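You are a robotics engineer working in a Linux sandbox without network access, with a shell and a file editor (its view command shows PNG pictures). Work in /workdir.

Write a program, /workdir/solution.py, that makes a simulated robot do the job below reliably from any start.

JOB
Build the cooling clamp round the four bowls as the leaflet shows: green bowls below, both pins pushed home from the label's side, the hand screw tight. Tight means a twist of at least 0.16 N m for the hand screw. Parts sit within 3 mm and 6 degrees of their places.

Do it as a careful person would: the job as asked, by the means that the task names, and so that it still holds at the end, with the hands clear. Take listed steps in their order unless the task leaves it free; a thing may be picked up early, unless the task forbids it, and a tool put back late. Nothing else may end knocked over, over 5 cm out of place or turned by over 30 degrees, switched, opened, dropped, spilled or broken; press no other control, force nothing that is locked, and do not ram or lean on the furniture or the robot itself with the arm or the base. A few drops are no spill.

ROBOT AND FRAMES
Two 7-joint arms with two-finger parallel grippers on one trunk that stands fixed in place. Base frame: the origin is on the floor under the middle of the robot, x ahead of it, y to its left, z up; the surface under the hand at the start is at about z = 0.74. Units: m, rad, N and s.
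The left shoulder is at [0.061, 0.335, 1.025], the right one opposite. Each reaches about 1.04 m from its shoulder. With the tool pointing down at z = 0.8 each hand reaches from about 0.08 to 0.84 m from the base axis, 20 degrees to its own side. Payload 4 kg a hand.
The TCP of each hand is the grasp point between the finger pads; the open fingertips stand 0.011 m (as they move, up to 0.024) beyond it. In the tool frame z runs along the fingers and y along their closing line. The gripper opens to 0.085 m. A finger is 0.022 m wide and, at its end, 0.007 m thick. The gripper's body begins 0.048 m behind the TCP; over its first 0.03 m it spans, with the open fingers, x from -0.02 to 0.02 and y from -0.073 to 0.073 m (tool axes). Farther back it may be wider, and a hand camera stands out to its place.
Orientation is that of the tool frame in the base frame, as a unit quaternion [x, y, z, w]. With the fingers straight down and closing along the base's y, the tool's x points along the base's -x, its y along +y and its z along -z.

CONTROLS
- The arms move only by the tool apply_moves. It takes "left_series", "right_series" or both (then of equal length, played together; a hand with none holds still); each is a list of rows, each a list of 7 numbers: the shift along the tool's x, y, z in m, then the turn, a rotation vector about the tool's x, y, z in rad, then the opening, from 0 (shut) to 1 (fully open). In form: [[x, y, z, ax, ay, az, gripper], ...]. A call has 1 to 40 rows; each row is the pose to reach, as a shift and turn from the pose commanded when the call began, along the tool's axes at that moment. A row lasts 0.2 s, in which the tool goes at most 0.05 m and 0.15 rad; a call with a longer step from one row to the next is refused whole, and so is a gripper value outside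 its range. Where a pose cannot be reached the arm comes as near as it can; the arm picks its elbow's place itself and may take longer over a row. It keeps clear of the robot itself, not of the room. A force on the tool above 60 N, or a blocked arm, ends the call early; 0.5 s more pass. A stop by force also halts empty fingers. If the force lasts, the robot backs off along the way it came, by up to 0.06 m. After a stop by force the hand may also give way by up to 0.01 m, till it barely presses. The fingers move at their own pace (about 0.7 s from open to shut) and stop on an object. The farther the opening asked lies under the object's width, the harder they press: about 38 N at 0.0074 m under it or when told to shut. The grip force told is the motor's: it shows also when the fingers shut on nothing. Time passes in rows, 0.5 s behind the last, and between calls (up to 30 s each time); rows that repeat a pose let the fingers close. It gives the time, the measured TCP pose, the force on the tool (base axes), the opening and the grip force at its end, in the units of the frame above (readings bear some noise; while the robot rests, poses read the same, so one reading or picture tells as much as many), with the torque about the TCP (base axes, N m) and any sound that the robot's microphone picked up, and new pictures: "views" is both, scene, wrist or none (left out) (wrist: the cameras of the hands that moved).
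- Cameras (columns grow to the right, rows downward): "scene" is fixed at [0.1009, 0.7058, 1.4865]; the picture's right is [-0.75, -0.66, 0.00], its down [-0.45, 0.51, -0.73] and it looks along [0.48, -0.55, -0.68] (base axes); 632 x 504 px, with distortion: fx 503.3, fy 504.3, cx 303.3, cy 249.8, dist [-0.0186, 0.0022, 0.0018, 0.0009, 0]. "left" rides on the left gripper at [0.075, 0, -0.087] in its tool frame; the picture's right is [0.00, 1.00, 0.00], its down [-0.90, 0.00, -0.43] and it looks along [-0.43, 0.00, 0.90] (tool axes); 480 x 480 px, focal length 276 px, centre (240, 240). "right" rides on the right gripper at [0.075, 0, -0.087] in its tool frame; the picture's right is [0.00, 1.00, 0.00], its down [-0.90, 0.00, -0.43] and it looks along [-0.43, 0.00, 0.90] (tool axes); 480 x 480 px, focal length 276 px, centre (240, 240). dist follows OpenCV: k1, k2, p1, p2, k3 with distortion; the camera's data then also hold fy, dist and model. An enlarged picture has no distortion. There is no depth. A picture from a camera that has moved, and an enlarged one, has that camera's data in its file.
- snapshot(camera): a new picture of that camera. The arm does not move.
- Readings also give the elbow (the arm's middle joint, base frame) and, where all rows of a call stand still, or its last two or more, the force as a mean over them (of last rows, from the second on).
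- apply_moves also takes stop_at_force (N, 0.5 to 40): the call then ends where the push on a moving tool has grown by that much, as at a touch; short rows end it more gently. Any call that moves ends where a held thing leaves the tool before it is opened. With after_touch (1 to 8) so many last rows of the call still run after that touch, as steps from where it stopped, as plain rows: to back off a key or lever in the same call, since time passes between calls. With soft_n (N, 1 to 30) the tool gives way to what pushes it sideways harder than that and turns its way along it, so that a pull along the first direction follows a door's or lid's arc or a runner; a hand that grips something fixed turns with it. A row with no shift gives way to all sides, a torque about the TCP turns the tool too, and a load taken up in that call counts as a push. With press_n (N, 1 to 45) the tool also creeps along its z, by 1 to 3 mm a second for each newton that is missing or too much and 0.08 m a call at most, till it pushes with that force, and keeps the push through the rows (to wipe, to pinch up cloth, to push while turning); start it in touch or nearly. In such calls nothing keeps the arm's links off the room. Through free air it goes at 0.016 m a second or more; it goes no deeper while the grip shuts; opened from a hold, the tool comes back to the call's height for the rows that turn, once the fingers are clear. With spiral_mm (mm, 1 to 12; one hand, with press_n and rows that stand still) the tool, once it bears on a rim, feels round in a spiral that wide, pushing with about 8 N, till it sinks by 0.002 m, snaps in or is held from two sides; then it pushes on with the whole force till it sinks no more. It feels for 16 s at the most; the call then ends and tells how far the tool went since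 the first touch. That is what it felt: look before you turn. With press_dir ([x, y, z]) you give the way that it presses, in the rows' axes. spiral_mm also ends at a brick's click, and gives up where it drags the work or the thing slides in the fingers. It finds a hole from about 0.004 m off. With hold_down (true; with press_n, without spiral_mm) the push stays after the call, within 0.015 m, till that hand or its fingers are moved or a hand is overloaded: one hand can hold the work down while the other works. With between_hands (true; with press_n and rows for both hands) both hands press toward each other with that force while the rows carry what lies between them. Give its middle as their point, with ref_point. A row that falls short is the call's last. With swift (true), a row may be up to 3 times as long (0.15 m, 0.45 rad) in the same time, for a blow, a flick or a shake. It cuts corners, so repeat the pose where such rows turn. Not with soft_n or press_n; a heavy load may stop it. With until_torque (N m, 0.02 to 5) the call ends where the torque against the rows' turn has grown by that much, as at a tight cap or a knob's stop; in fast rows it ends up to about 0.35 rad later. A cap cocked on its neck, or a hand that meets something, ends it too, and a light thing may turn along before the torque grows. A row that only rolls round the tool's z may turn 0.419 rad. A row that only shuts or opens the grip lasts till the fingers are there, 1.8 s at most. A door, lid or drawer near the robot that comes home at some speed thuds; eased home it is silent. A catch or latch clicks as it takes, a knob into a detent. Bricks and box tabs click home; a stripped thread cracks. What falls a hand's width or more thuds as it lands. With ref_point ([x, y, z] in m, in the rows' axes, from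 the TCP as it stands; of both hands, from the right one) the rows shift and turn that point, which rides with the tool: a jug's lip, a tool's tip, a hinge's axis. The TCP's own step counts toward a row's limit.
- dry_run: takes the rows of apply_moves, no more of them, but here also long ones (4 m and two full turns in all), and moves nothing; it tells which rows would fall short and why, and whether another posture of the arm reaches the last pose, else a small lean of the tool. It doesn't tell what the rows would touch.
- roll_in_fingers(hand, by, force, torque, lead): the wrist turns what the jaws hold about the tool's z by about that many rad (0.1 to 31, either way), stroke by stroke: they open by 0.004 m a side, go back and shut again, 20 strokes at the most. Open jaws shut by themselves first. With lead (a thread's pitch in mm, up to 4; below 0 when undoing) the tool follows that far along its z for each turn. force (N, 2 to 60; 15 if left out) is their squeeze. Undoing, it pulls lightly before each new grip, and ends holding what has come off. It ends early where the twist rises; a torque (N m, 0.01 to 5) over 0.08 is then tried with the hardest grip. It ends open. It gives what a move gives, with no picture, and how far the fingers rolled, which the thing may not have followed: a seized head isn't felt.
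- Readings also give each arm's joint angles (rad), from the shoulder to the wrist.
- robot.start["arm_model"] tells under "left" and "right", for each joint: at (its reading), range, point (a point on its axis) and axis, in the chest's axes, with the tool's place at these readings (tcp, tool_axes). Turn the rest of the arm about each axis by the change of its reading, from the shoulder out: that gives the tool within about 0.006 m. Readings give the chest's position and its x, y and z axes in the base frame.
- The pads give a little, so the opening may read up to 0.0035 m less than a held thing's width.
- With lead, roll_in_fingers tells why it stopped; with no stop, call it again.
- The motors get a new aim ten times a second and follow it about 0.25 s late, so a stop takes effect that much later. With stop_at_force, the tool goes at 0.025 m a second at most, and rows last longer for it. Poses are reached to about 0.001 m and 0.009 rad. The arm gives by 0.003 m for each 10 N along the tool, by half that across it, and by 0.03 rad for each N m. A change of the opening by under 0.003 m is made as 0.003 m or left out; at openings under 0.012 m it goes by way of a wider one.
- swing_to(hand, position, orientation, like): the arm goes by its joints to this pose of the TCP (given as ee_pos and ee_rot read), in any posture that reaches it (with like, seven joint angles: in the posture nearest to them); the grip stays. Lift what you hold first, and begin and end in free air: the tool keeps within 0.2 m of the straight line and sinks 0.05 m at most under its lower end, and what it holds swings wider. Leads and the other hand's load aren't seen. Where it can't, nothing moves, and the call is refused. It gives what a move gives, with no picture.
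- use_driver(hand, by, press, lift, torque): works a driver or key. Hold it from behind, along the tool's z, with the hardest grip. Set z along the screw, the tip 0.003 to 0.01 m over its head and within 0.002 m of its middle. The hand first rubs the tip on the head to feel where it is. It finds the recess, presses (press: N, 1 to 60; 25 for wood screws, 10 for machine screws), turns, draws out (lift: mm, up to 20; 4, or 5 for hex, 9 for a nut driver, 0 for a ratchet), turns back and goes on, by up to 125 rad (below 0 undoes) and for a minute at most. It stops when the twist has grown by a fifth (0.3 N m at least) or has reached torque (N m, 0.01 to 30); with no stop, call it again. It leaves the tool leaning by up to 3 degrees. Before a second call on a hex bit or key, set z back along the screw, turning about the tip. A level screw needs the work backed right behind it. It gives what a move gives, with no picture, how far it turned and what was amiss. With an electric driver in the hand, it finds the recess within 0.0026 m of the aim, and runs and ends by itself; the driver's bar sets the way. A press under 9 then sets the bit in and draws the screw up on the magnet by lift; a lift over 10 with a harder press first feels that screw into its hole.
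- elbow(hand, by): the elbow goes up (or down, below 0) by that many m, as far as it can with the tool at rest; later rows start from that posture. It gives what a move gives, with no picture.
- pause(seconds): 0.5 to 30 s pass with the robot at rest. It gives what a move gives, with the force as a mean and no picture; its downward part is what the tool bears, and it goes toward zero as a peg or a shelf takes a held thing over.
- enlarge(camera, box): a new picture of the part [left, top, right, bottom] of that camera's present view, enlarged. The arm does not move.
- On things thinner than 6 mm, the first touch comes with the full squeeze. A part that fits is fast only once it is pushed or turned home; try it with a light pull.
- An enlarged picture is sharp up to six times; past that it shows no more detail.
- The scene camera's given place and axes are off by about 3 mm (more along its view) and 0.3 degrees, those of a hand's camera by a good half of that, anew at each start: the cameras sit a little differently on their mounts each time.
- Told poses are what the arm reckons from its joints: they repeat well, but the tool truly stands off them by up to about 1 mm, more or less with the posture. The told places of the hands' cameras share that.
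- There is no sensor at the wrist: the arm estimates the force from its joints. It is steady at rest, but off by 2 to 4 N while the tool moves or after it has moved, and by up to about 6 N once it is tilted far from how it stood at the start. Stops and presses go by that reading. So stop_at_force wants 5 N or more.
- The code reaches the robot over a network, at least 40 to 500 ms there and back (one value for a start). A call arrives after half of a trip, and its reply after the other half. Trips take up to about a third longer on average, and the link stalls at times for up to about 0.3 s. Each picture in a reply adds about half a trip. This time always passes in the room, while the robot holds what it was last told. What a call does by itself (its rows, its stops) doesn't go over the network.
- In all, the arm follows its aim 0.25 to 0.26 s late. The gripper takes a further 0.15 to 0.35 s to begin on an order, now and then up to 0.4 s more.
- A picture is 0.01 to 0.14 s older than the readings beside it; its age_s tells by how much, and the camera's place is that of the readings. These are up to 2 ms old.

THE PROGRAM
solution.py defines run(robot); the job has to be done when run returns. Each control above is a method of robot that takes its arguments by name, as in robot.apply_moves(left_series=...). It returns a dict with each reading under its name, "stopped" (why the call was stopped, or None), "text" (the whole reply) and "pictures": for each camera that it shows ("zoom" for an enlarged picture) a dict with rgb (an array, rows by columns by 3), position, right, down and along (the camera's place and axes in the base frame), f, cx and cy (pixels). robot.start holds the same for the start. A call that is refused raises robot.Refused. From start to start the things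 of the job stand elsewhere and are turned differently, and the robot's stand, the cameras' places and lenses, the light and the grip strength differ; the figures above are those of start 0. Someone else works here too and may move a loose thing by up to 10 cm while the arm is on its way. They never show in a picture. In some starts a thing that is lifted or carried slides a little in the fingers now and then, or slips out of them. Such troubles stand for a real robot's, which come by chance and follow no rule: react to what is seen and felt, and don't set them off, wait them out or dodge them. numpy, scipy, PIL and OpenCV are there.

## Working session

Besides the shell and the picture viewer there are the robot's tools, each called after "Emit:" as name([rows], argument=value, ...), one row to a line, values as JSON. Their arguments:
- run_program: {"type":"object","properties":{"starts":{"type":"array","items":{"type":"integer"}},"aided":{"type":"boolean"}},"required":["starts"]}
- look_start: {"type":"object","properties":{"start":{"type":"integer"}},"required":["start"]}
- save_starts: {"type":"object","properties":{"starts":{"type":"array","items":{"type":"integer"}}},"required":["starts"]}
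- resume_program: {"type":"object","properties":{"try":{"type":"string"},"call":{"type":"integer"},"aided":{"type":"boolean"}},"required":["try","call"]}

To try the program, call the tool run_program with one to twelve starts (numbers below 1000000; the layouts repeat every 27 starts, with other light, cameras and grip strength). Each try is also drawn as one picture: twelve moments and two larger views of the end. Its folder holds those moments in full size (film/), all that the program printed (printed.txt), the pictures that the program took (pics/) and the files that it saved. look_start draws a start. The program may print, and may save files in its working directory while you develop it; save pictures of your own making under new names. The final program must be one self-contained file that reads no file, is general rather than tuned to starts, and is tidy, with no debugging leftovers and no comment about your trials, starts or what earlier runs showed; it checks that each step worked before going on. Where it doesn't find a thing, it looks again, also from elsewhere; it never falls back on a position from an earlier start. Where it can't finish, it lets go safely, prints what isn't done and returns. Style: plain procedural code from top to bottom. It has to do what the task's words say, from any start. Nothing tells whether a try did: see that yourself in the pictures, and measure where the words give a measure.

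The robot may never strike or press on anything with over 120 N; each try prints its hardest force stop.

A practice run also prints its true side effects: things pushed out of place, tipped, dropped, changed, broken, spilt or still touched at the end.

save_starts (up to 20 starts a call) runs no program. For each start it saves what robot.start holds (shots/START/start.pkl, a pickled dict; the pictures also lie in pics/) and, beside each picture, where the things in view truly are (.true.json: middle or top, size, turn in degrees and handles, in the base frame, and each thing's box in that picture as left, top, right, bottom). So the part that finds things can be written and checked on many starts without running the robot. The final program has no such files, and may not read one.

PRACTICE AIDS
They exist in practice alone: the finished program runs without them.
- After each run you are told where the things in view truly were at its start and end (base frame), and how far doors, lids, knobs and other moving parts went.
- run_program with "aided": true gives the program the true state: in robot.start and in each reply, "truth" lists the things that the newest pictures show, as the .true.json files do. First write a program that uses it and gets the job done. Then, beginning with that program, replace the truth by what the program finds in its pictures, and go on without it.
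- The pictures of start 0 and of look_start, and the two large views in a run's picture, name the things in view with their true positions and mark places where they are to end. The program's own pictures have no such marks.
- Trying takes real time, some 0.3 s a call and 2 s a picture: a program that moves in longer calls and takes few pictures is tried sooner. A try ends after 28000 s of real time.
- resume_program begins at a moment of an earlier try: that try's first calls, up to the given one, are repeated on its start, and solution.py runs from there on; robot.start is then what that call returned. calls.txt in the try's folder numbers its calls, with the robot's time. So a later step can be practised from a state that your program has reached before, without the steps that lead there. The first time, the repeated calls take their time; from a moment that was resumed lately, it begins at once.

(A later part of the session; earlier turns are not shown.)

Emit:
run_program(starts=[540003,540004,540005,540006,540007,540008,540009,540010,540011,540012,540013,540014])

```text
start 540003: the program ran to its end; ended at 1070 s after 530 calls; force stops 0; side effects: none; picture: runs/049_start540003/film.png
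truly, at the start (base frame, m): guide rod middle [0.735, 0.005, 0.789], turned -90.0 degrees; guide rod middle [0.735, -0.05, 0.789], turned -90.0 degrees; guide rod middle [0.735, -0.105, 0.789], turned -90.0 degrees; guide rod middle [0.735, -0.16, 0.789], turned -90.0 degrees; green foil bowl middle [0.783, 0.595, 0.769], turned -38.0 degrees; green foil bowl middle [0.538, 0.397, 0.769], turned -90.0 degrees; gold foil bowl middle [0.702, 0.397, 0.769], turned -90.0 degrees; gold foil bowl middle [0.538, 0.559, 0.769], turned -90.0 degrees; wooden former middle [0.625, -0.07, 0.78], turned -90.0 degrees; yoke bar middle [0.71, 0.18, 0.759], turned -90.0 degrees; locking pin middle [0.519, -0.005, 0.767], turned -90.0 degrees; locking pin middle [0.519, -0.07, 0.767], turned -90.0 degrees; hand screw middle [0.505, -0.15, 0.777], turned 90.0 degrees; clamp base middle [0.545, 0.18, 0.815], turned -90.0 degrees; clamp parts board middle [0.62, 0.18, 0.759], turned -90.0 degrees
truly, at the end (base frame, m): guide rod middle [0.596, 0.13, 0.799], turned -80.0 degrees; guide rod middle [0.596, 0.232, 0.799], turned -40.0 degrees; guide rod middle [0.494, 0.232, 0.799], turned -90.0 degrees; guide rod middle [0.494, 0.13, 0.799], turned -90.0 degrees; green foil bowl middle [0.546, 0.182, 0.783], turned -24.0 degrees; green foil bowl middle [0.545, 0.182, 0.779], turned -25.0 degrees; gold foil bowl middle [0.546, 0.182, 0.787], turned -50.0 degrees; gold foil bowl middle [0.545, 0.182, 0.791], turned -48.0 degrees; wooden former middle [0.546, 0.182, 0.806], turned -88.0 degrees; yoke bar middle [0.545, 0.181, 0.851], turned -90.0 degrees; locking pin middle [0.544, 0.079, 0.862], turned -91.0 degrees; locking pin middle [0.544, 0.283, 0.862], turned -91.0 degrees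; hand screw middle [0.545, 0.181, 0.857], turned 122.0 degrees
The clamp is built and the hand screw is tight.

start 540004: the program ran to its end; ended at 1199 s after 532 calls; force stops 0; side effects: none; picture: runs/049_start540004/film.png
truly, at the start (base frame, m): guide rod middle [0.735, -0.045, 0.789], turned -90.0 degrees; guide rod middle [0.735, -0.1, 0.789], turned -90.0 degrees; guide rod middle [0.735, -0.155, 0.789], turned -90.0 degrees; guide rod middle [0.735, -0.21, 0.789], turned -90.0 degrees; green foil bowl middle [0.777, 0.557, 0.769], turned 39.0 degrees; green foil bowl middle [0.538, 0.347, 0.769], turned -90.0 degrees; gold foil bowl middle [0.702, 0.347, 0.769], turned -90.0 degrees; gold foil bowl middle [0.559, 0.598, 0.765], turned 73.0 degrees; wooden former middle [0.625, -0.12, 0.78], turned -90.0 degrees; yoke bar middle [0.71, 0.13, 0.759], turned -90.0 degrees; locking pin middle [0.519, -0.055, 0.767], turned -90.0 degrees; locking pin middle [0.519, -0.12, 0.767], turned -90.0 degrees; hand screw middle [0.505, -0.2, 0.777], turned 90.0 degrees; clamp base middle [0.545, 0.13, 0.815], turned -90.0 degrees; clamp parts board middle [0.62, 0.13, 0.759], turned -90.0 degrees
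truly, at the end (base frame, m): guide rod middle [0.596, 0.08, 0.799], turned -70.0 degrees; guide rod middle [0.596, 0.183, 0.799], turned -100.0 degrees; guide rod middle [0.493, 0.182, 0.799], turned -97.0 degrees; guide rod middle [0.493, 0.08, 0.799], turned -90.0 degrees; green foil bowl middle [0.545, 0.131, 0.783], turned 40.0 degrees; green foil bowl middle [0.545, 0.131, 0.779], turned -21.0 degrees; gold foil bowl middle [0.545, 0.131, 0.787], turned -47.0 degrees; gold foil bowl middle [0.546, 0.132, 0.791], turned 104.0 degrees; wooden former middle [0.545, 0.131, 0.806], turned -79.0 degrees; yoke bar middle [0.545, 0.131, 0.851], turned -90.0 degrees; locking pin middle [0.544, 0.029, 0.862], turned -91.0 degrees; locking pin middle [0.544, 0.233, 0.862], turned -90.0 degrees; hand screw middle [0.545, 0.131, 0.857], turned 121.0 degrees
The clamp is built and the hand screw is tight.

start 540005: the program ran to its end; ended at 1033 s after 519 calls; force stops 0; side effects: none; picture: runs/049_start540005/film.png
truly, at the start (base frame, m): guide rod middle [0.735, -0.095, 0.789], turned -90.0 degrees; guide rod middle [0.735, -0.15, 0.789], turned -90.0 degrees; guide rod middle [0.735, -0.205, 0.789], turned -90.0 degrees; guide rod middle [0.735, -0.26, 0.789], turned -90.0 degrees; green foil bowl middle [0.735, 0.455, 0.769], turned 4.0 degrees; green foil bowl middle [0.493, 0.313, 0.769], turned 0.0 degrees; gold foil bowl middle [0.702, 0.297, 0.769], turned -90.0 degrees; gold foil bowl middle [0.541, 0.498, 0.769], turned -50.0 degrees; wooden former middle [0.625, -0.17, 0.78], turned -90.0 degrees; yoke bar middle [0.71, 0.08, 0.759], turned -90.0 degrees; locking pin middle [0.519, -0.105, 0.767], turned -90.0 degrees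; locking pin middle [0.519, -0.17, 0.767], turned -90.0 degrees; hand screw middle [0.505, -0.25, 0.777], turned 90.0 degrees; clamp base middle [0.545, 0.08, 0.815], turned -90.0 degrees; clamp parts board middle [0.62, 0.08, 0.759], turned -90.0 degrees
truly, at the end (base frame, m): guide rod middle [0.597, 0.03, 0.799], turned -79.0 degrees; guide rod middle [0.597, 0.132, 0.799], turned -98.0 degrees; guide rod middle [0.494, 0.132, 0.799], turned -89.0 degrees; guide rod middle [0.494, 0.029, 0.799], turned -92.0 degrees; green foil bowl middle [0.546, 0.081, 0.783], turned 12.0 degrees; green foil bowl middle [0.545, 0.081, 0.779], turned -20.0 degrees; gold foil bowl middle [0.546, 0.08, 0.787], turned -48.0 degrees; gold foil bowl middle [0.546, 0.081, 0.791], turned -17.0 degrees; wooden former middle [0.546, 0.081, 0.806], turned -92.0 degrees; yoke bar middle [0.545, 0.081, 0.851], turned -90.0 degrees; locking pin middle [0.545, -0.021, 0.862], turned -90.0 degrees; locking pin middle [0.544, 0.183, 0.862], turned -90.0 degrees; hand screw middle [0.545, 0.081, 0.857], turned 121.0 degrees
The clamp is built and the hand screw is tight.

start 540006: the program ran to its end; ended at 1098 s after 565 calls; force stops 0; side effects: none; picture: runs/049_start540006/film.png
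truly, at the start (base frame, m): guide rod middle [0.735, -0.095, 0.789], turned -90.0 degrees; guide rod middle [0.735, -0.15, 0.789], turned -90.0 degrees; guide rod middle [0.735, -0.205, 0.789], turned -90.0 degrees; guide rod middle [0.735, -0.26, 0.789], turned -90.0 degrees; green foil bowl middle [0.748, 0.467, 0.769], turned 151.0 degrees; green foil bowl middle [0.538, 0.297, 0.769], turned -90.0 degrees; gold foil bowl middle [0.702, 0.297, 0.769], turned -90.0 degrees; gold foil bowl middle [0.456, 0.462, 0.769], turned 75.0 degrees; wooden former middle [0.625, -0.17, 0.78], turned -90.0 degrees; yoke bar middle [0.71, 0.08, 0.759], turned -90.0 degrees; locking pin middle [0.519, -0.105, 0.767], turned -90.0 degrees; locking pin middle [0.519, -0.17, 0.767], turned -90.0 degrees; hand screw middle [0.505, -0.25, 0.777], turned 90.0 degrees; clamp base middle [0.545, 0.08, 0.815], turned -90.0 degrees; clamp parts board middle [0.62, 0.08, 0.759], turned -90.0 degrees
truly, at the end (base frame, m): guide rod middle [0.596, 0.029, 0.799], turned -81.0 degrees; guide rod middle [0.596, 0.132, 0.799], turned -100.0 degrees; guide rod middle [0.494, 0.132, 0.799], turned -92.0 degrees; guide rod middle [0.493, 0.029, 0.799], turned -78.0 degrees; green foil bowl middle [0.545, 0.081, 0.783], turned 161.0 degrees; green foil bowl middle [0.545, 0.08, 0.779], turned -110.0 degrees; gold foil bowl middle [0.545, 0.081, 0.787], turned -46.0 degrees; gold foil bowl middle [0.545, 0.08, 0.791], turned 136.0 degrees; wooden former middle [0.545, 0.081, 0.806], turned -89.0 degrees; yoke bar middle [0.545, 0.081, 0.851], turned -90.0 degrees; locking pin middle [0.544, -0.021, 0.862], turned -90.0 degrees; locking pin middle [0.544, 0.183, 0.862], turned -92.0 degrees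; hand screw middle [0.545, 0.081, 0.857], turned 121.0 degrees
Trying again: the pin has slipped out of the fingers.
The clamp is built and the hand screw is tight.

start 540007: the program ran to its end; ended at 1127 s after 551 calls; force stops 0; side effects: none; picture: runs/049_start540007/film.png
truly, at the start (base frame, m): guide rod middle [0.735, -0.095, 0.789], turned -90.0 degrees; guide rod middle [0.735, -0.15, 0.789], turned -90.0 degrees; guide rod middle [0.735, -0.205, 0.789], turned -90.0 degrees; guide rod middle [0.735, -0.26, 0.789], turned -90.0 degrees; green foil bowl middle [0.748, 0.527, 0.769], turned -12.0 degrees; green foil bowl middle [0.538, 0.297, 0.769], turned -90.0 degrees; gold foil bowl middle [0.702, 0.297, 0.769], turned -90.0 degrees; gold foil bowl middle [0.509, 0.497, 0.769], turned -127.0 degrees; wooden former middle [0.625, -0.17, 0.78], turned -90.0 degrees; yoke bar middle [0.71, 0.08, 0.759], turned -90.0 degrees; locking pin middle [0.519, -0.105, 0.767], turned -90.0 degrees; locking pin middle [0.519, -0.17, 0.767], turned -90.0 degrees; hand screw middle [0.505, -0.25, 0.777], turned 90.0 degrees; clamp base middle [0.545, 0.08, 0.815], turned -90.0 degrees; clamp parts board middle [0.62, 0.08, 0.759], turned -90.0 degrees
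truly, at the end (base frame, m): guide rod middle [0.596, 0.029, 0.799], turned -81.0 degrees; guide rod middle [0.596, 0.132, 0.799], turned -90.0 degrees; guide rod middle [0.493, 0.132, 0.799], turned -90.0 degrees; guide rod middle [0.493, 0.029, 0.799], turned -90.0 degrees; green foil bowl middle [0.545, 0.081, 0.783], turned 4.0 degrees; green foil bowl middle [0.544, 0.08, 0.779], turned -26.0 degrees; gold foil bowl middle [0.545, 0.081, 0.787], turned -52.0 degrees; gold foil bowl middle [0.545, 0.081, 0.791], turned -81.0 degrees; wooden former middle [0.544, 0.081, 0.806], turned -89.0 degrees; yoke bar middle [0.545, 0.081, 0.851], turned -90.0 degrees; locking pin middle [0.544, -0.021, 0.862], turned -90.0 degrees; locking pin middle [0.544, 0.183, 0.862], turned -90.0 degrees; hand screw middle [0.545, 0.081, 0.857], turned 122.0 degrees
The clamp is built and the hand screw is tight.

start 540008: the program ran to its end; ended at 1140 s after 580 calls; force stops 0; side effects: none; picture: runs/049_start540008/film.png
truly, at the start (base frame, m): guide rod middle [0.735, 0.005, 0.789], turned -90.0 degrees; guide rod middle [0.735, -0.05, 0.789], turned -90.0 degrees; guide rod middle [0.735, -0.105, 0.789], turned -90.0 degrees; guide rod middle [0.735, -0.16, 0.789], turned -90.0 degrees; green foil bowl middle [0.748, 0.569, 0.769], turned -25.0 degrees; green foil bowl middle [0.446, 0.404, 0.767], turned -92.0 degrees; gold foil bowl middle [0.702, 0.397, 0.769], turned -90.0 degrees; gold foil bowl middle [0.522, 0.586, 0.769], turned -58.0 degrees; wooden former middle [0.625, -0.07, 0.78], turned -90.0 degrees; yoke bar middle [0.716, 0.146, 0.759], turned -78.0 degrees; locking pin middle [0.519, -0.005, 0.767], turned -90.0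 degrees; locking pin middle [0.519, -0.07, 0.767], turned -90.0 degrees; hand screw middle [0.505, -0.15, 0.777], turned 90.0 degrees; clamp base middle [0.545, 0.18, 0.815], turned -90.0 degrees; clamp parts board middle [0.62, 0.18, 0.759], turned -90.0 degrees; cooling clamp leaflet middle [0.89, 0.18, 0.873], turned -90.0 degrees
truly, at the end (base frame, m): guide rod middle [0.596, 0.129, 0.799], turned -70.0 degrees; guide rod middle [0.596, 0.232, 0.799], turned -30.0 degrees; guide rod middle [0.493, 0.232, 0.799], turned -80.0 degrees; guide rod middle [0.493, 0.129, 0.799], turned -90.0 degrees; green foil bowl middle [0.544, 0.181, 0.783], turned -23.0 degrees; green foil bowl middle [0.544, 0.181, 0.779], turned 125.0 degrees; gold foil bowl middle [0.545, 0.181, 0.787], turned -52.0 degrees; gold foil bowl middle [0.544, 0.182, 0.791], turned -20.0 degrees; wooden former middle [0.544, 0.181, 0.806], turned -90.0 degrees; yoke bar middle [0.545, 0.181, 0.851], turned -90.0 degrees; locking pin middle [0.544, 0.079, 0.862], turned -91.0 degrees; locking pin middle [0.544, 0.283, 0.862], turned -91.0 degrees; hand screw middle [0.545, 0.181, 0.857], turned 121.0 degrees
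Trying again: the fingers did not get hold of the green bowl.
The clamp is built and the hand screw is tight.

start 540009: the program ran to its end; ended at 1227 s after 544 calls; force stops 0; side effects: none; picture: runs/049_start540009/film.png
truly, at the start (base frame, m): guide rod middle [0.735, -0.095, 0.789], turned -90.0 degrees; guide rod middle [0.735, -0.15, 0.789], turned -90.0 degrees; guide rod middle [0.735, -0.205, 0.789], turned -90.0 degrees; guide rod middle [0.735, -0.26, 0.789], turned -90.0 degrees; green foil bowl middle [0.731, 0.506, 0.769], turned 168.0 degrees; green foil bowl middle [0.538, 0.297, 0.769], turned -90.0 degrees; gold foil bowl middle [0.702, 0.297, 0.769], turned -90.0 degrees; gold foil bowl middle [0.46, 0.484, 0.769], turned 17.0 degrees; wooden former middle [0.625, -0.17, 0.78], turned -90.0 degrees; yoke bar middle [0.71, 0.08, 0.759], turned -90.0 degrees; locking pin middle [0.519, -0.105, 0.767], turned -90.0 degrees; locking pin middle [0.519, -0.17, 0.767], turned -90.0 degrees; hand screw middle [0.505, -0.25, 0.777], turned 90.0 degrees; clamp base middle [0.545, 0.08, 0.815], turned -90.0 degrees; clamp parts board middle [0.62, 0.08, 0.759], turned -90.0 degrees
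truly, at the end (base frame, m): guide rod middle [0.597, 0.03, 0.799], turned -80.0 degrees; guide rod middle [0.597, 0.132, 0.799], turned -99.0 degrees; guide rod middle [0.494, 0.132, 0.799], turned -91.0 degrees; guide rod middle [0.494, 0.029, 0.799], turned -90.0 degrees; green foil bowl middle [0.547, 0.08, 0.783], turned -168.0 degrees; green foil bowl middle [0.546, 0.081, 0.779], turned -110.0 degrees; gold foil bowl middle [0.547, 0.081, 0.787], turned -47.0 degrees; gold foil bowl middle [0.546, 0.08, 0.791], turned 74.0 degrees; wooden former middle [0.546, 0.08, 0.806], turned -88.0 degrees; yoke bar middle [0.545, 0.081, 0.851], turned -90.0 degrees; locking pin middle [0.545, -0.021, 0.862], turned -90.0 degrees; locking pin middle [0.544, 0.183, 0.862], turned -90.0 degrees; hand screw middle [0.545, 0.081, 0.857], turned 122.0 degrees
The clamp is built and the hand screw is tight.

start 540010: the program ran to its end; ended at 1124 s after 559 calls; force stops 0; side effects: none; picture: runs/049_start540010/film.png
truly, at the start (base frame, m): guide rod middle [0.735, -0.095, 0.789], turned -90.0 degrees; guide rod middle [0.735, -0.15, 0.789], turned -90.0 degrees; guide rod middle [0.735, -0.205, 0.789], turned -90.0 degrees; guide rod middle [0.735, -0.26, 0.789], turned -90.0 degrees; green foil bowl middle [0.703, 0.507, 0.769], turned 91.0 degrees; green foil bowl middle [0.538, 0.297, 0.769], turned -90.0 degrees; gold foil bowl middle [0.702, 0.297, 0.769], turned -90.0 degrees; gold foil bowl middle [0.49, 0.537, 0.768], turned -157.0 degrees; wooden former middle [0.625, -0.17, 0.78], turned -90.0 degrees; yoke bar middle [0.71, 0.08, 0.759], turned -90.0 degrees; locking pin middle [0.519, -0.105, 0.767], turned -90.0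 degrees; locking pin middle [0.519, -0.17, 0.767], turned -90.0 degrees; hand screw middle [0.505, -0.25, 0.777], turned 90.0 degrees; clamp base middle [0.545, 0.08, 0.815], turned -90.0 degrees; clamp parts board middle [0.62, 0.08, 0.759], turned -90.0 degrees; cooling clamp leaflet middle [0.89, 0.08, 0.873], turned -90.0 degrees
truly, at the end (base frame, m): guide rod middle [0.597, 0.03, 0.799], turned -80.0 degrees; guide rod middle [0.597, 0.133, 0.799], turned -100.0 degrees; guide rod middle [0.494, 0.132, 0.799], turned -90.0 degrees; guide rod middle [0.494, 0.03, 0.799], turned -91.0 degrees; green foil bowl middle [0.545, 0.082, 0.783], turned 132.0 degrees; green foil bowl middle [0.545, 0.082, 0.779], turned -18.0 degrees; gold foil bowl middle [0.545, 0.082, 0.787], turned -45.0 degrees; gold foil bowl middle [0.545, 0.082, 0.791], turned -102.0 degrees; wooden former middle [0.545, 0.081, 0.806], turned -82.0 degrees; yoke bar middle [0.545, 0.081, 0.851], turned -90.0 degrees; locking pin middle [0.544, -0.021, 0.862], turned -90.0 degrees; locking pin middle [0.544, 0.183, 0.862], turned -91.0 degrees; hand screw middle [0.545, 0.081, 0.857], turned 122.0 degrees
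The clamp is built and the hand screw is tight.

start 540011: the program ran to its end; ended at 1138 s after 577 calls; force stops 0; side effects: none; picture: runs/049_start540011/film.png
truly, at the start (base frame, m): guide rod middle [0.735, -0.095, 0.789], turned -90.0 degrees; guide rod middle [0.735, -0.15, 0.789], turned -90.0 degrees; guide rod middle [0.735, -0.205, 0.789], turned -90.0 degrees; guide rod middle [0.735, -0.26, 0.789], turned -90.0 degrees; green foil bowl middle [0.759, 0.473, 0.769], turned -134.0 degrees; green foil bowl middle [0.538, 0.297, 0.769], turned -90.0 degrees; gold foil bowl middle [0.702, 0.297, 0.769], turned -90.0 degrees; gold foil bowl middle [0.538, 0.514, 0.769], turned 127.0 degrees; wooden former middle [0.625, -0.17, 0.78], turned -90.0 degrees; yoke bar middle [0.71, 0.08, 0.759], turned -90.0 degrees; locking pin middle [0.519, -0.105, 0.767], turned -90.0 degrees; locking pin middle [0.519, -0.17, 0.767], turned -90.0 degrees; hand screw middle [0.505, -0.25, 0.777], turned 90.0 degrees; clamp base middle [0.545, 0.08, 0.815], turned -90.0 degrees; clamp parts board middle [0.62, 0.08, 0.759], turned -90.0 degrees
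truly, at the end (base frame, m): guide rod middle [0.595, 0.029, 0.799], turned -80.0 degrees; guide rod middle [0.596, 0.132, 0.799], turned -92.0 degrees; guide rod middle [0.493, 0.133, 0.799], turned -91.0 degrees; guide rod middle [0.492, 0.03, 0.799], turned -88.0 degrees; green foil bowl middle [0.545, 0.081, 0.783], turned -135.0 degrees; green foil bowl middle [0.546, 0.081, 0.779], turned -15.0 degrees; gold foil bowl middle [0.545, 0.081, 0.787], turned -46.0 degrees; gold foil bowl middle [0.546, 0.08, 0.791], turned 166.0 degrees; wooden former middle [0.545, 0.081, 0.806], turned -85.0 degrees; yoke bar middle [0.544, 0.081, 0.851], turned -90.0 degrees; locking pin middle [0.543, -0.021, 0.862], turned -91.0 degrees; locking pin middle [0.544, 0.183, 0.862], turned -91.0 degrees; hand screw middle [0.544, 0.081, 0.857], turned 120.0 degrees
Trying again: the pin has slipped out of the fingers.
The clamp is built and the hand screw is tight.

start 540012: the program ran to its end; ended at 1101 s after 546 calls; force stops 0; side effects: none; picture: runs/049_start540012/film.png
truly, at the start (base frame, m): guide rod middle [0.735, -0.095, 0.789], turned -90.0 degrees; guide rod middle [0.735, -0.15, 0.789], turned -90.0 degrees; guide rod middle [0.735, -0.205, 0.789], turned -90.0 degrees; guide rod middle [0.735, -0.26, 0.789], turned -90.0 degrees; green foil bowl middle [0.759, 0.471, 0.769], turned -153.0 degrees; green foil bowl middle [0.465, 0.311, 0.769], turned 1.0 degrees; gold foil bowl middle [0.702, 0.297, 0.769], turned -90.0 degrees; gold foil bowl middle [0.519, 0.548, 0.765], turned 164.0 degrees; wooden former middle [0.625, -0.17, 0.78], turned -90.0 degrees; yoke bar middle [0.71, 0.08, 0.759], turned -90.0 degrees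; locking pin middle [0.519, -0.105, 0.767], turned -90.0 degrees; locking pin middle [0.519, -0.17, 0.767], turned -90.0 degrees; hand screw middle [0.505, -0.25, 0.777], turned 90.0 degrees; clamp base middle [0.545, 0.08, 0.815], turned -90.0 degrees; clamp parts board middle [0.62, 0.08, 0.759], turned -90.0 degrees; cooling clamp leaflet middle [0.89, 0.08, 0.873], turned -90.0 degrees
truly, at the end (base frame, m): guide rod middle [0.596, 0.03, 0.799], turned -80.0 degrees; guide rod middle [0.596, 0.133, 0.799], turned -100.0 degrees; guide rod middle [0.494, 0.132, 0.799], turned -92.0 degrees; guide rod middle [0.494, 0.03, 0.799], turned -90.0 degrees; green foil bowl middle [0.544, 0.082, 0.783], turned -139.0 degrees; green foil bowl middle [0.544, 0.081, 0.779], turned -49.0 degrees; gold foil bowl middle [0.544, 0.081, 0.787], turned -46.0 degrees; gold foil bowl middle [0.543, 0.081, 0.791], turned -165.0 degrees; wooden former middle [0.546, 0.081, 0.806], turned -88.0 degrees; yoke bar middle [0.545, 0.081, 0.851], turned -90.0 degrees; locking pin middle [0.544, -0.021, 0.862], turned -90.0 degrees; locking pin middle [0.544, 0.183, 0.862], turned -91.0 degrees; hand screw middle [0.545, 0.081, 0.857], turned 121.0 degrees
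The clamp is built and the hand screw is tight.

start 540013: the program ran to its end; ended at 1225 s after 530 calls; force stops 0; side effects: none; picture: runs/049_start540013/film.png
truly, at the start (base frame, m): guide rod middle [0.735, -0.145, 0.789], turned -90.0 degrees; guide rod middle [0.735, -0.2, 0.789], turned -90.0 degrees; guide rod middle [0.735, -0.255, 0.789], turned -90.0 degrees; guide rod middle [0.735, -0.31, 0.789], turned -90.0 degrees; green foil bowl middle [0.783, 0.425, 0.769], turned -176.0 degrees; green foil bowl middle [0.538, 0.247, 0.769], turned -90.0 degrees; gold foil bowl middle [0.702, 0.247, 0.769], turned -90.0 degrees; gold foil bowl middle [0.464, 0.428, 0.769], turned -68.0 degrees; wooden former middle [0.625, -0.22, 0.78], turned -90.0 degrees; yoke bar middle [0.71, 0.03, 0.759], turned -90.0 degrees; locking pin middle [0.519, -0.155, 0.767], turned -90.0 degrees; locking pin middle [0.519, -0.22, 0.767], turned -90.0 degrees; hand screw middle [0.505, -0.3, 0.777], turned 90.0 degrees; clamp base middle [0.545, 0.03, 0.815], turned -90.0 degrees; clamp parts board middle [0.62, 0.03, 0.759], turned -90.0 degrees; cooling clamp leaflet middle [0.89, 0.031, 0.873], turned -90.0 degrees
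truly, at the end (base frame, m): guide rod middle [0.596, -0.02, 0.799], turned -79.0 degrees; guide rod middle [0.596, 0.083, 0.799], turned -110.0 degrees; guide rod middle [0.494, 0.082, 0.799], turned -90.0 degrees; guide rod middle [0.494, -0.021, 0.799], turned -90.0 degrees; green foil bowl middle [0.546, 0.031, 0.783], turned -160.0 degrees; green foil bowl middle [0.546, 0.031, 0.779], turned -104.0 degrees; gold foil bowl middle [0.546, 0.031, 0.787], turned -38.0 degrees; gold foil bowl middle [0.546, 0.031, 0.792], turned 12.0 degrees; wooden former middle [0.546, 0.031, 0.807], turned -88.0 degrees; yoke bar middle [0.545, 0.031, 0.851], turned -90.0 degrees; locking pin middle [0.545, -0.071, 0.862], turned -90.0 degrees; locking pin middle [0.544, 0.133, 0.862], turned -91.0 degrees; hand screw middle [0.545, 0.031, 0.857], turned 121.0 degrees
The clamp is built and the hand screw is tight.

start 540014: the program ran to its end; ended at 1112 s after 528 calls; force stops 0; side effects: none; picture: runs/049_start540014/film.png
truly, at the start (base frame, m): guide rod middle [0.735, -0.195, 0.789], turned -90.0 degrees; guide rod middle [0.735, -0.25, 0.789], turned -90.0 degrees; guide rod middle [0.735, -0.305, 0.789], turned -90.0 degrees; guide rod middle [0.735, -0.36, 0.789], turned -90.0 degrees; green foil bowl middle [0.769, 0.373, 0.769], turned -111.0 degrees; green foil bowl middle [0.538, 0.197, 0.769], turned -90.0 degrees; gold foil bowl middle [0.702, 0.197, 0.769], turned -90.0 degrees; gold foil bowl middle [0.53, 0.423, 0.769], turned 15.0 degrees; wooden former middle [0.625, -0.27, 0.78], turned -90.0 degrees; yoke bar middle [0.74, -0.02, 0.759], turned 99.0 degrees; locking pin middle [0.519, -0.205, 0.767], turned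 -90.0 degrees; locking pin middle [0.519, -0.27, 0.767], turned -90.0 degrees; hand screw middle [0.505, -0.35, 0.777], turned 90.0 degrees; clamp base middle [0.545, -0.02, 0.815], turned -90.0 degrees; clamp parts board middle [0.62, -0.02, 0.759], turned -90.0 degrees
truly, at the end (base frame, m): guide rod middle [0.596, -0.071, 0.799], turned -70.0 degrees; guide rod middle [0.596, 0.032, 0.799], turned -99.0 degrees; guide rod middle [0.494, 0.032, 0.799], turned -91.0 degrees; guide rod middle [0.494, -0.071, 0.799], turned -91.0 degrees; green foil bowl middle [0.545, -0.02, 0.783], turned -108.0 degrees; green foil bowl middle [0.544, -0.02, 0.779], turned -109.0 degrees; gold foil bowl middle [0.545, -0.02, 0.787], turned -45.0 degrees; gold foil bowl middle [0.545, -0.019, 0.791], turned 78.0 degrees; wooden former middle [0.545, -0.019, 0.806], turned -88.0 degrees; yoke bar middle [0.545, -0.019, 0.851], turned 90.0 degrees; locking pin middle [0.544, -0.121, 0.862], turned -90.0 degrees; locking pin middle [0.544, 0.083, 0.862], turned -90.0 degrees; hand screw middle [0.545, -0.019, 0.857], turned 121.0 degrees
The clamp is built and the hand screw is tight.
```

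```bash
cd /workdir && cmp solution.py dev/final_v9.py && echo "identical to final_v9" && python3 -m py_compile solution.py && wc -l solution.py && grep -nE "open\(|pickle|truth|imwrite|np\.save|np\.load|start ?[0-9]|TODO|debug" solution.py; ls -d runs/049_* ; ls runs/049_start540006
```

```text
identical to final_v9
1919 solution.py
runs/049_start540003
runs/049_start540004
runs/049_start540005
runs/049_start540006
runs/049_start540007
runs/049_start540008
runs/049_start540009
runs/049_start540010
runs/049_start540011
runs/049_start540012
runs/049_start540013
runs/049_start540014
calls.txt
film
film.png
pics
printed.txt
solution.py
```

View /workdir/runs/049_start540006/film.png

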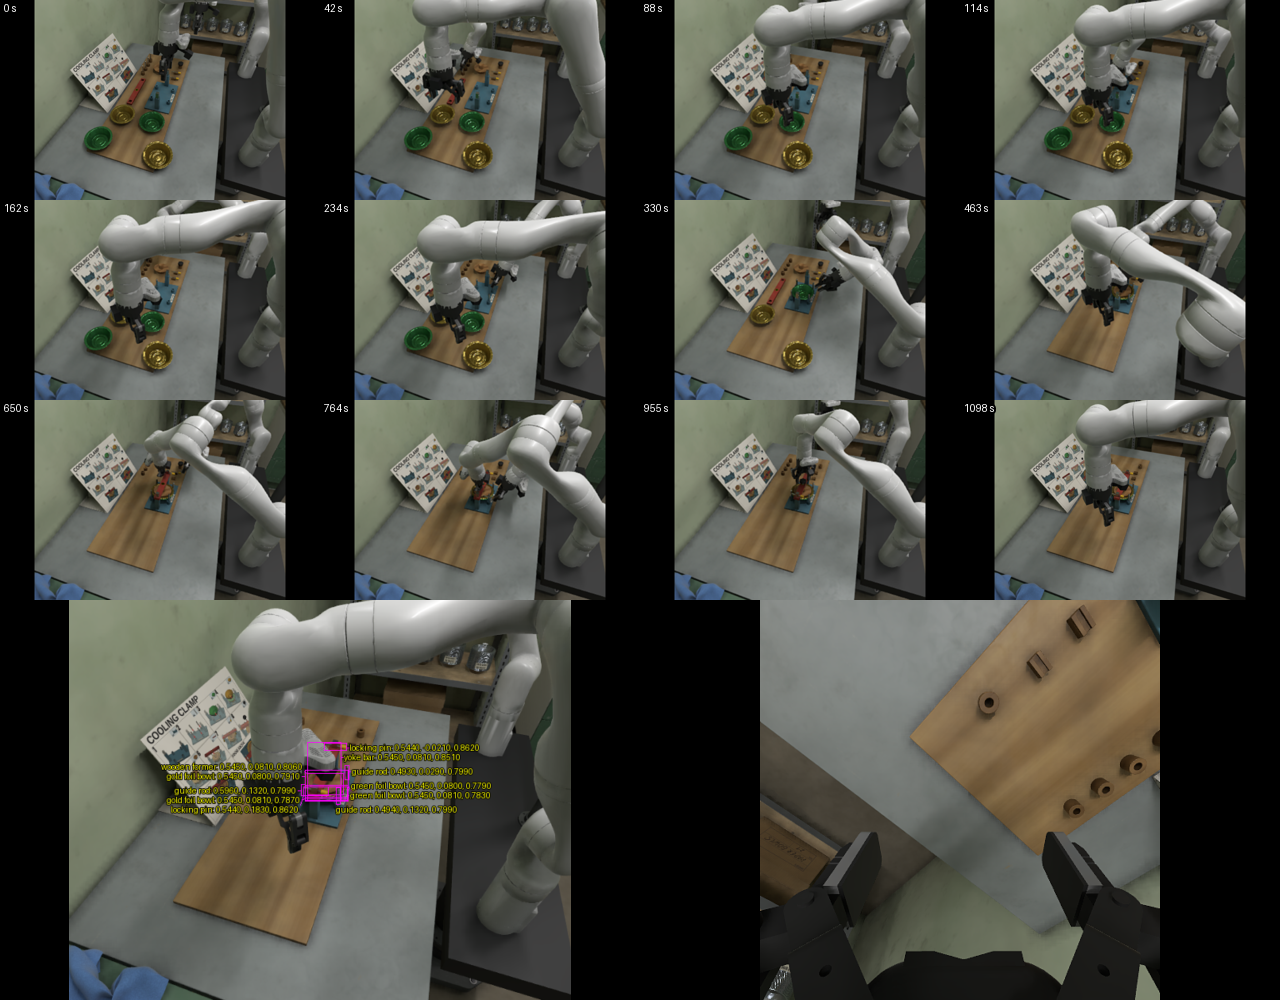

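```bash
cd /workdir && for d in runs/049_start*; do cmp -s solution.py $d/solution.py && s=same || s=DIFFERENT; echo "== $d ($s)"; tail -n 25 $d/printed.txt | cut -c1-200; done
```

```text
== runs/049_start540003 (same)
The clamp is built and the hand screw is tight.
== runs/049_start540004 (same)
The clamp is built and the hand screw is tight.
== runs/049_start540005 (same)
The clamp is built and the hand screw is tight.
== runs/049_start540006 (same)
Trying again: the pin has slipped out of the fingers.
The clamp is built and the hand screw is tight.
== runs/049_start540007 (same)
The clamp is built and the hand screw is tight.
== runs/049_start540008 (same)
Trying again: the fingers did not get hold of the green bowl.
The clamp is built and the hand screw is tight.
== runs/049_start540009 (same)
The clamp is built and the hand screw is tight.
== runs/049_start540010 (same)
The clamp is built and the hand screw is tight.
== runs/049_start540011 (same)
Trying again: the pin has slipped out of the fingers.
The clamp is built and the hand screw is tight.
== runs/049_start540012 (same)
The clamp is built and the hand screw is tight.
== runs/049_start540013 (same)
The clamp is built and the hand screw is tight.
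== runs/049_start540014 (same)
The clamp is built and the hand screw is tight.
```

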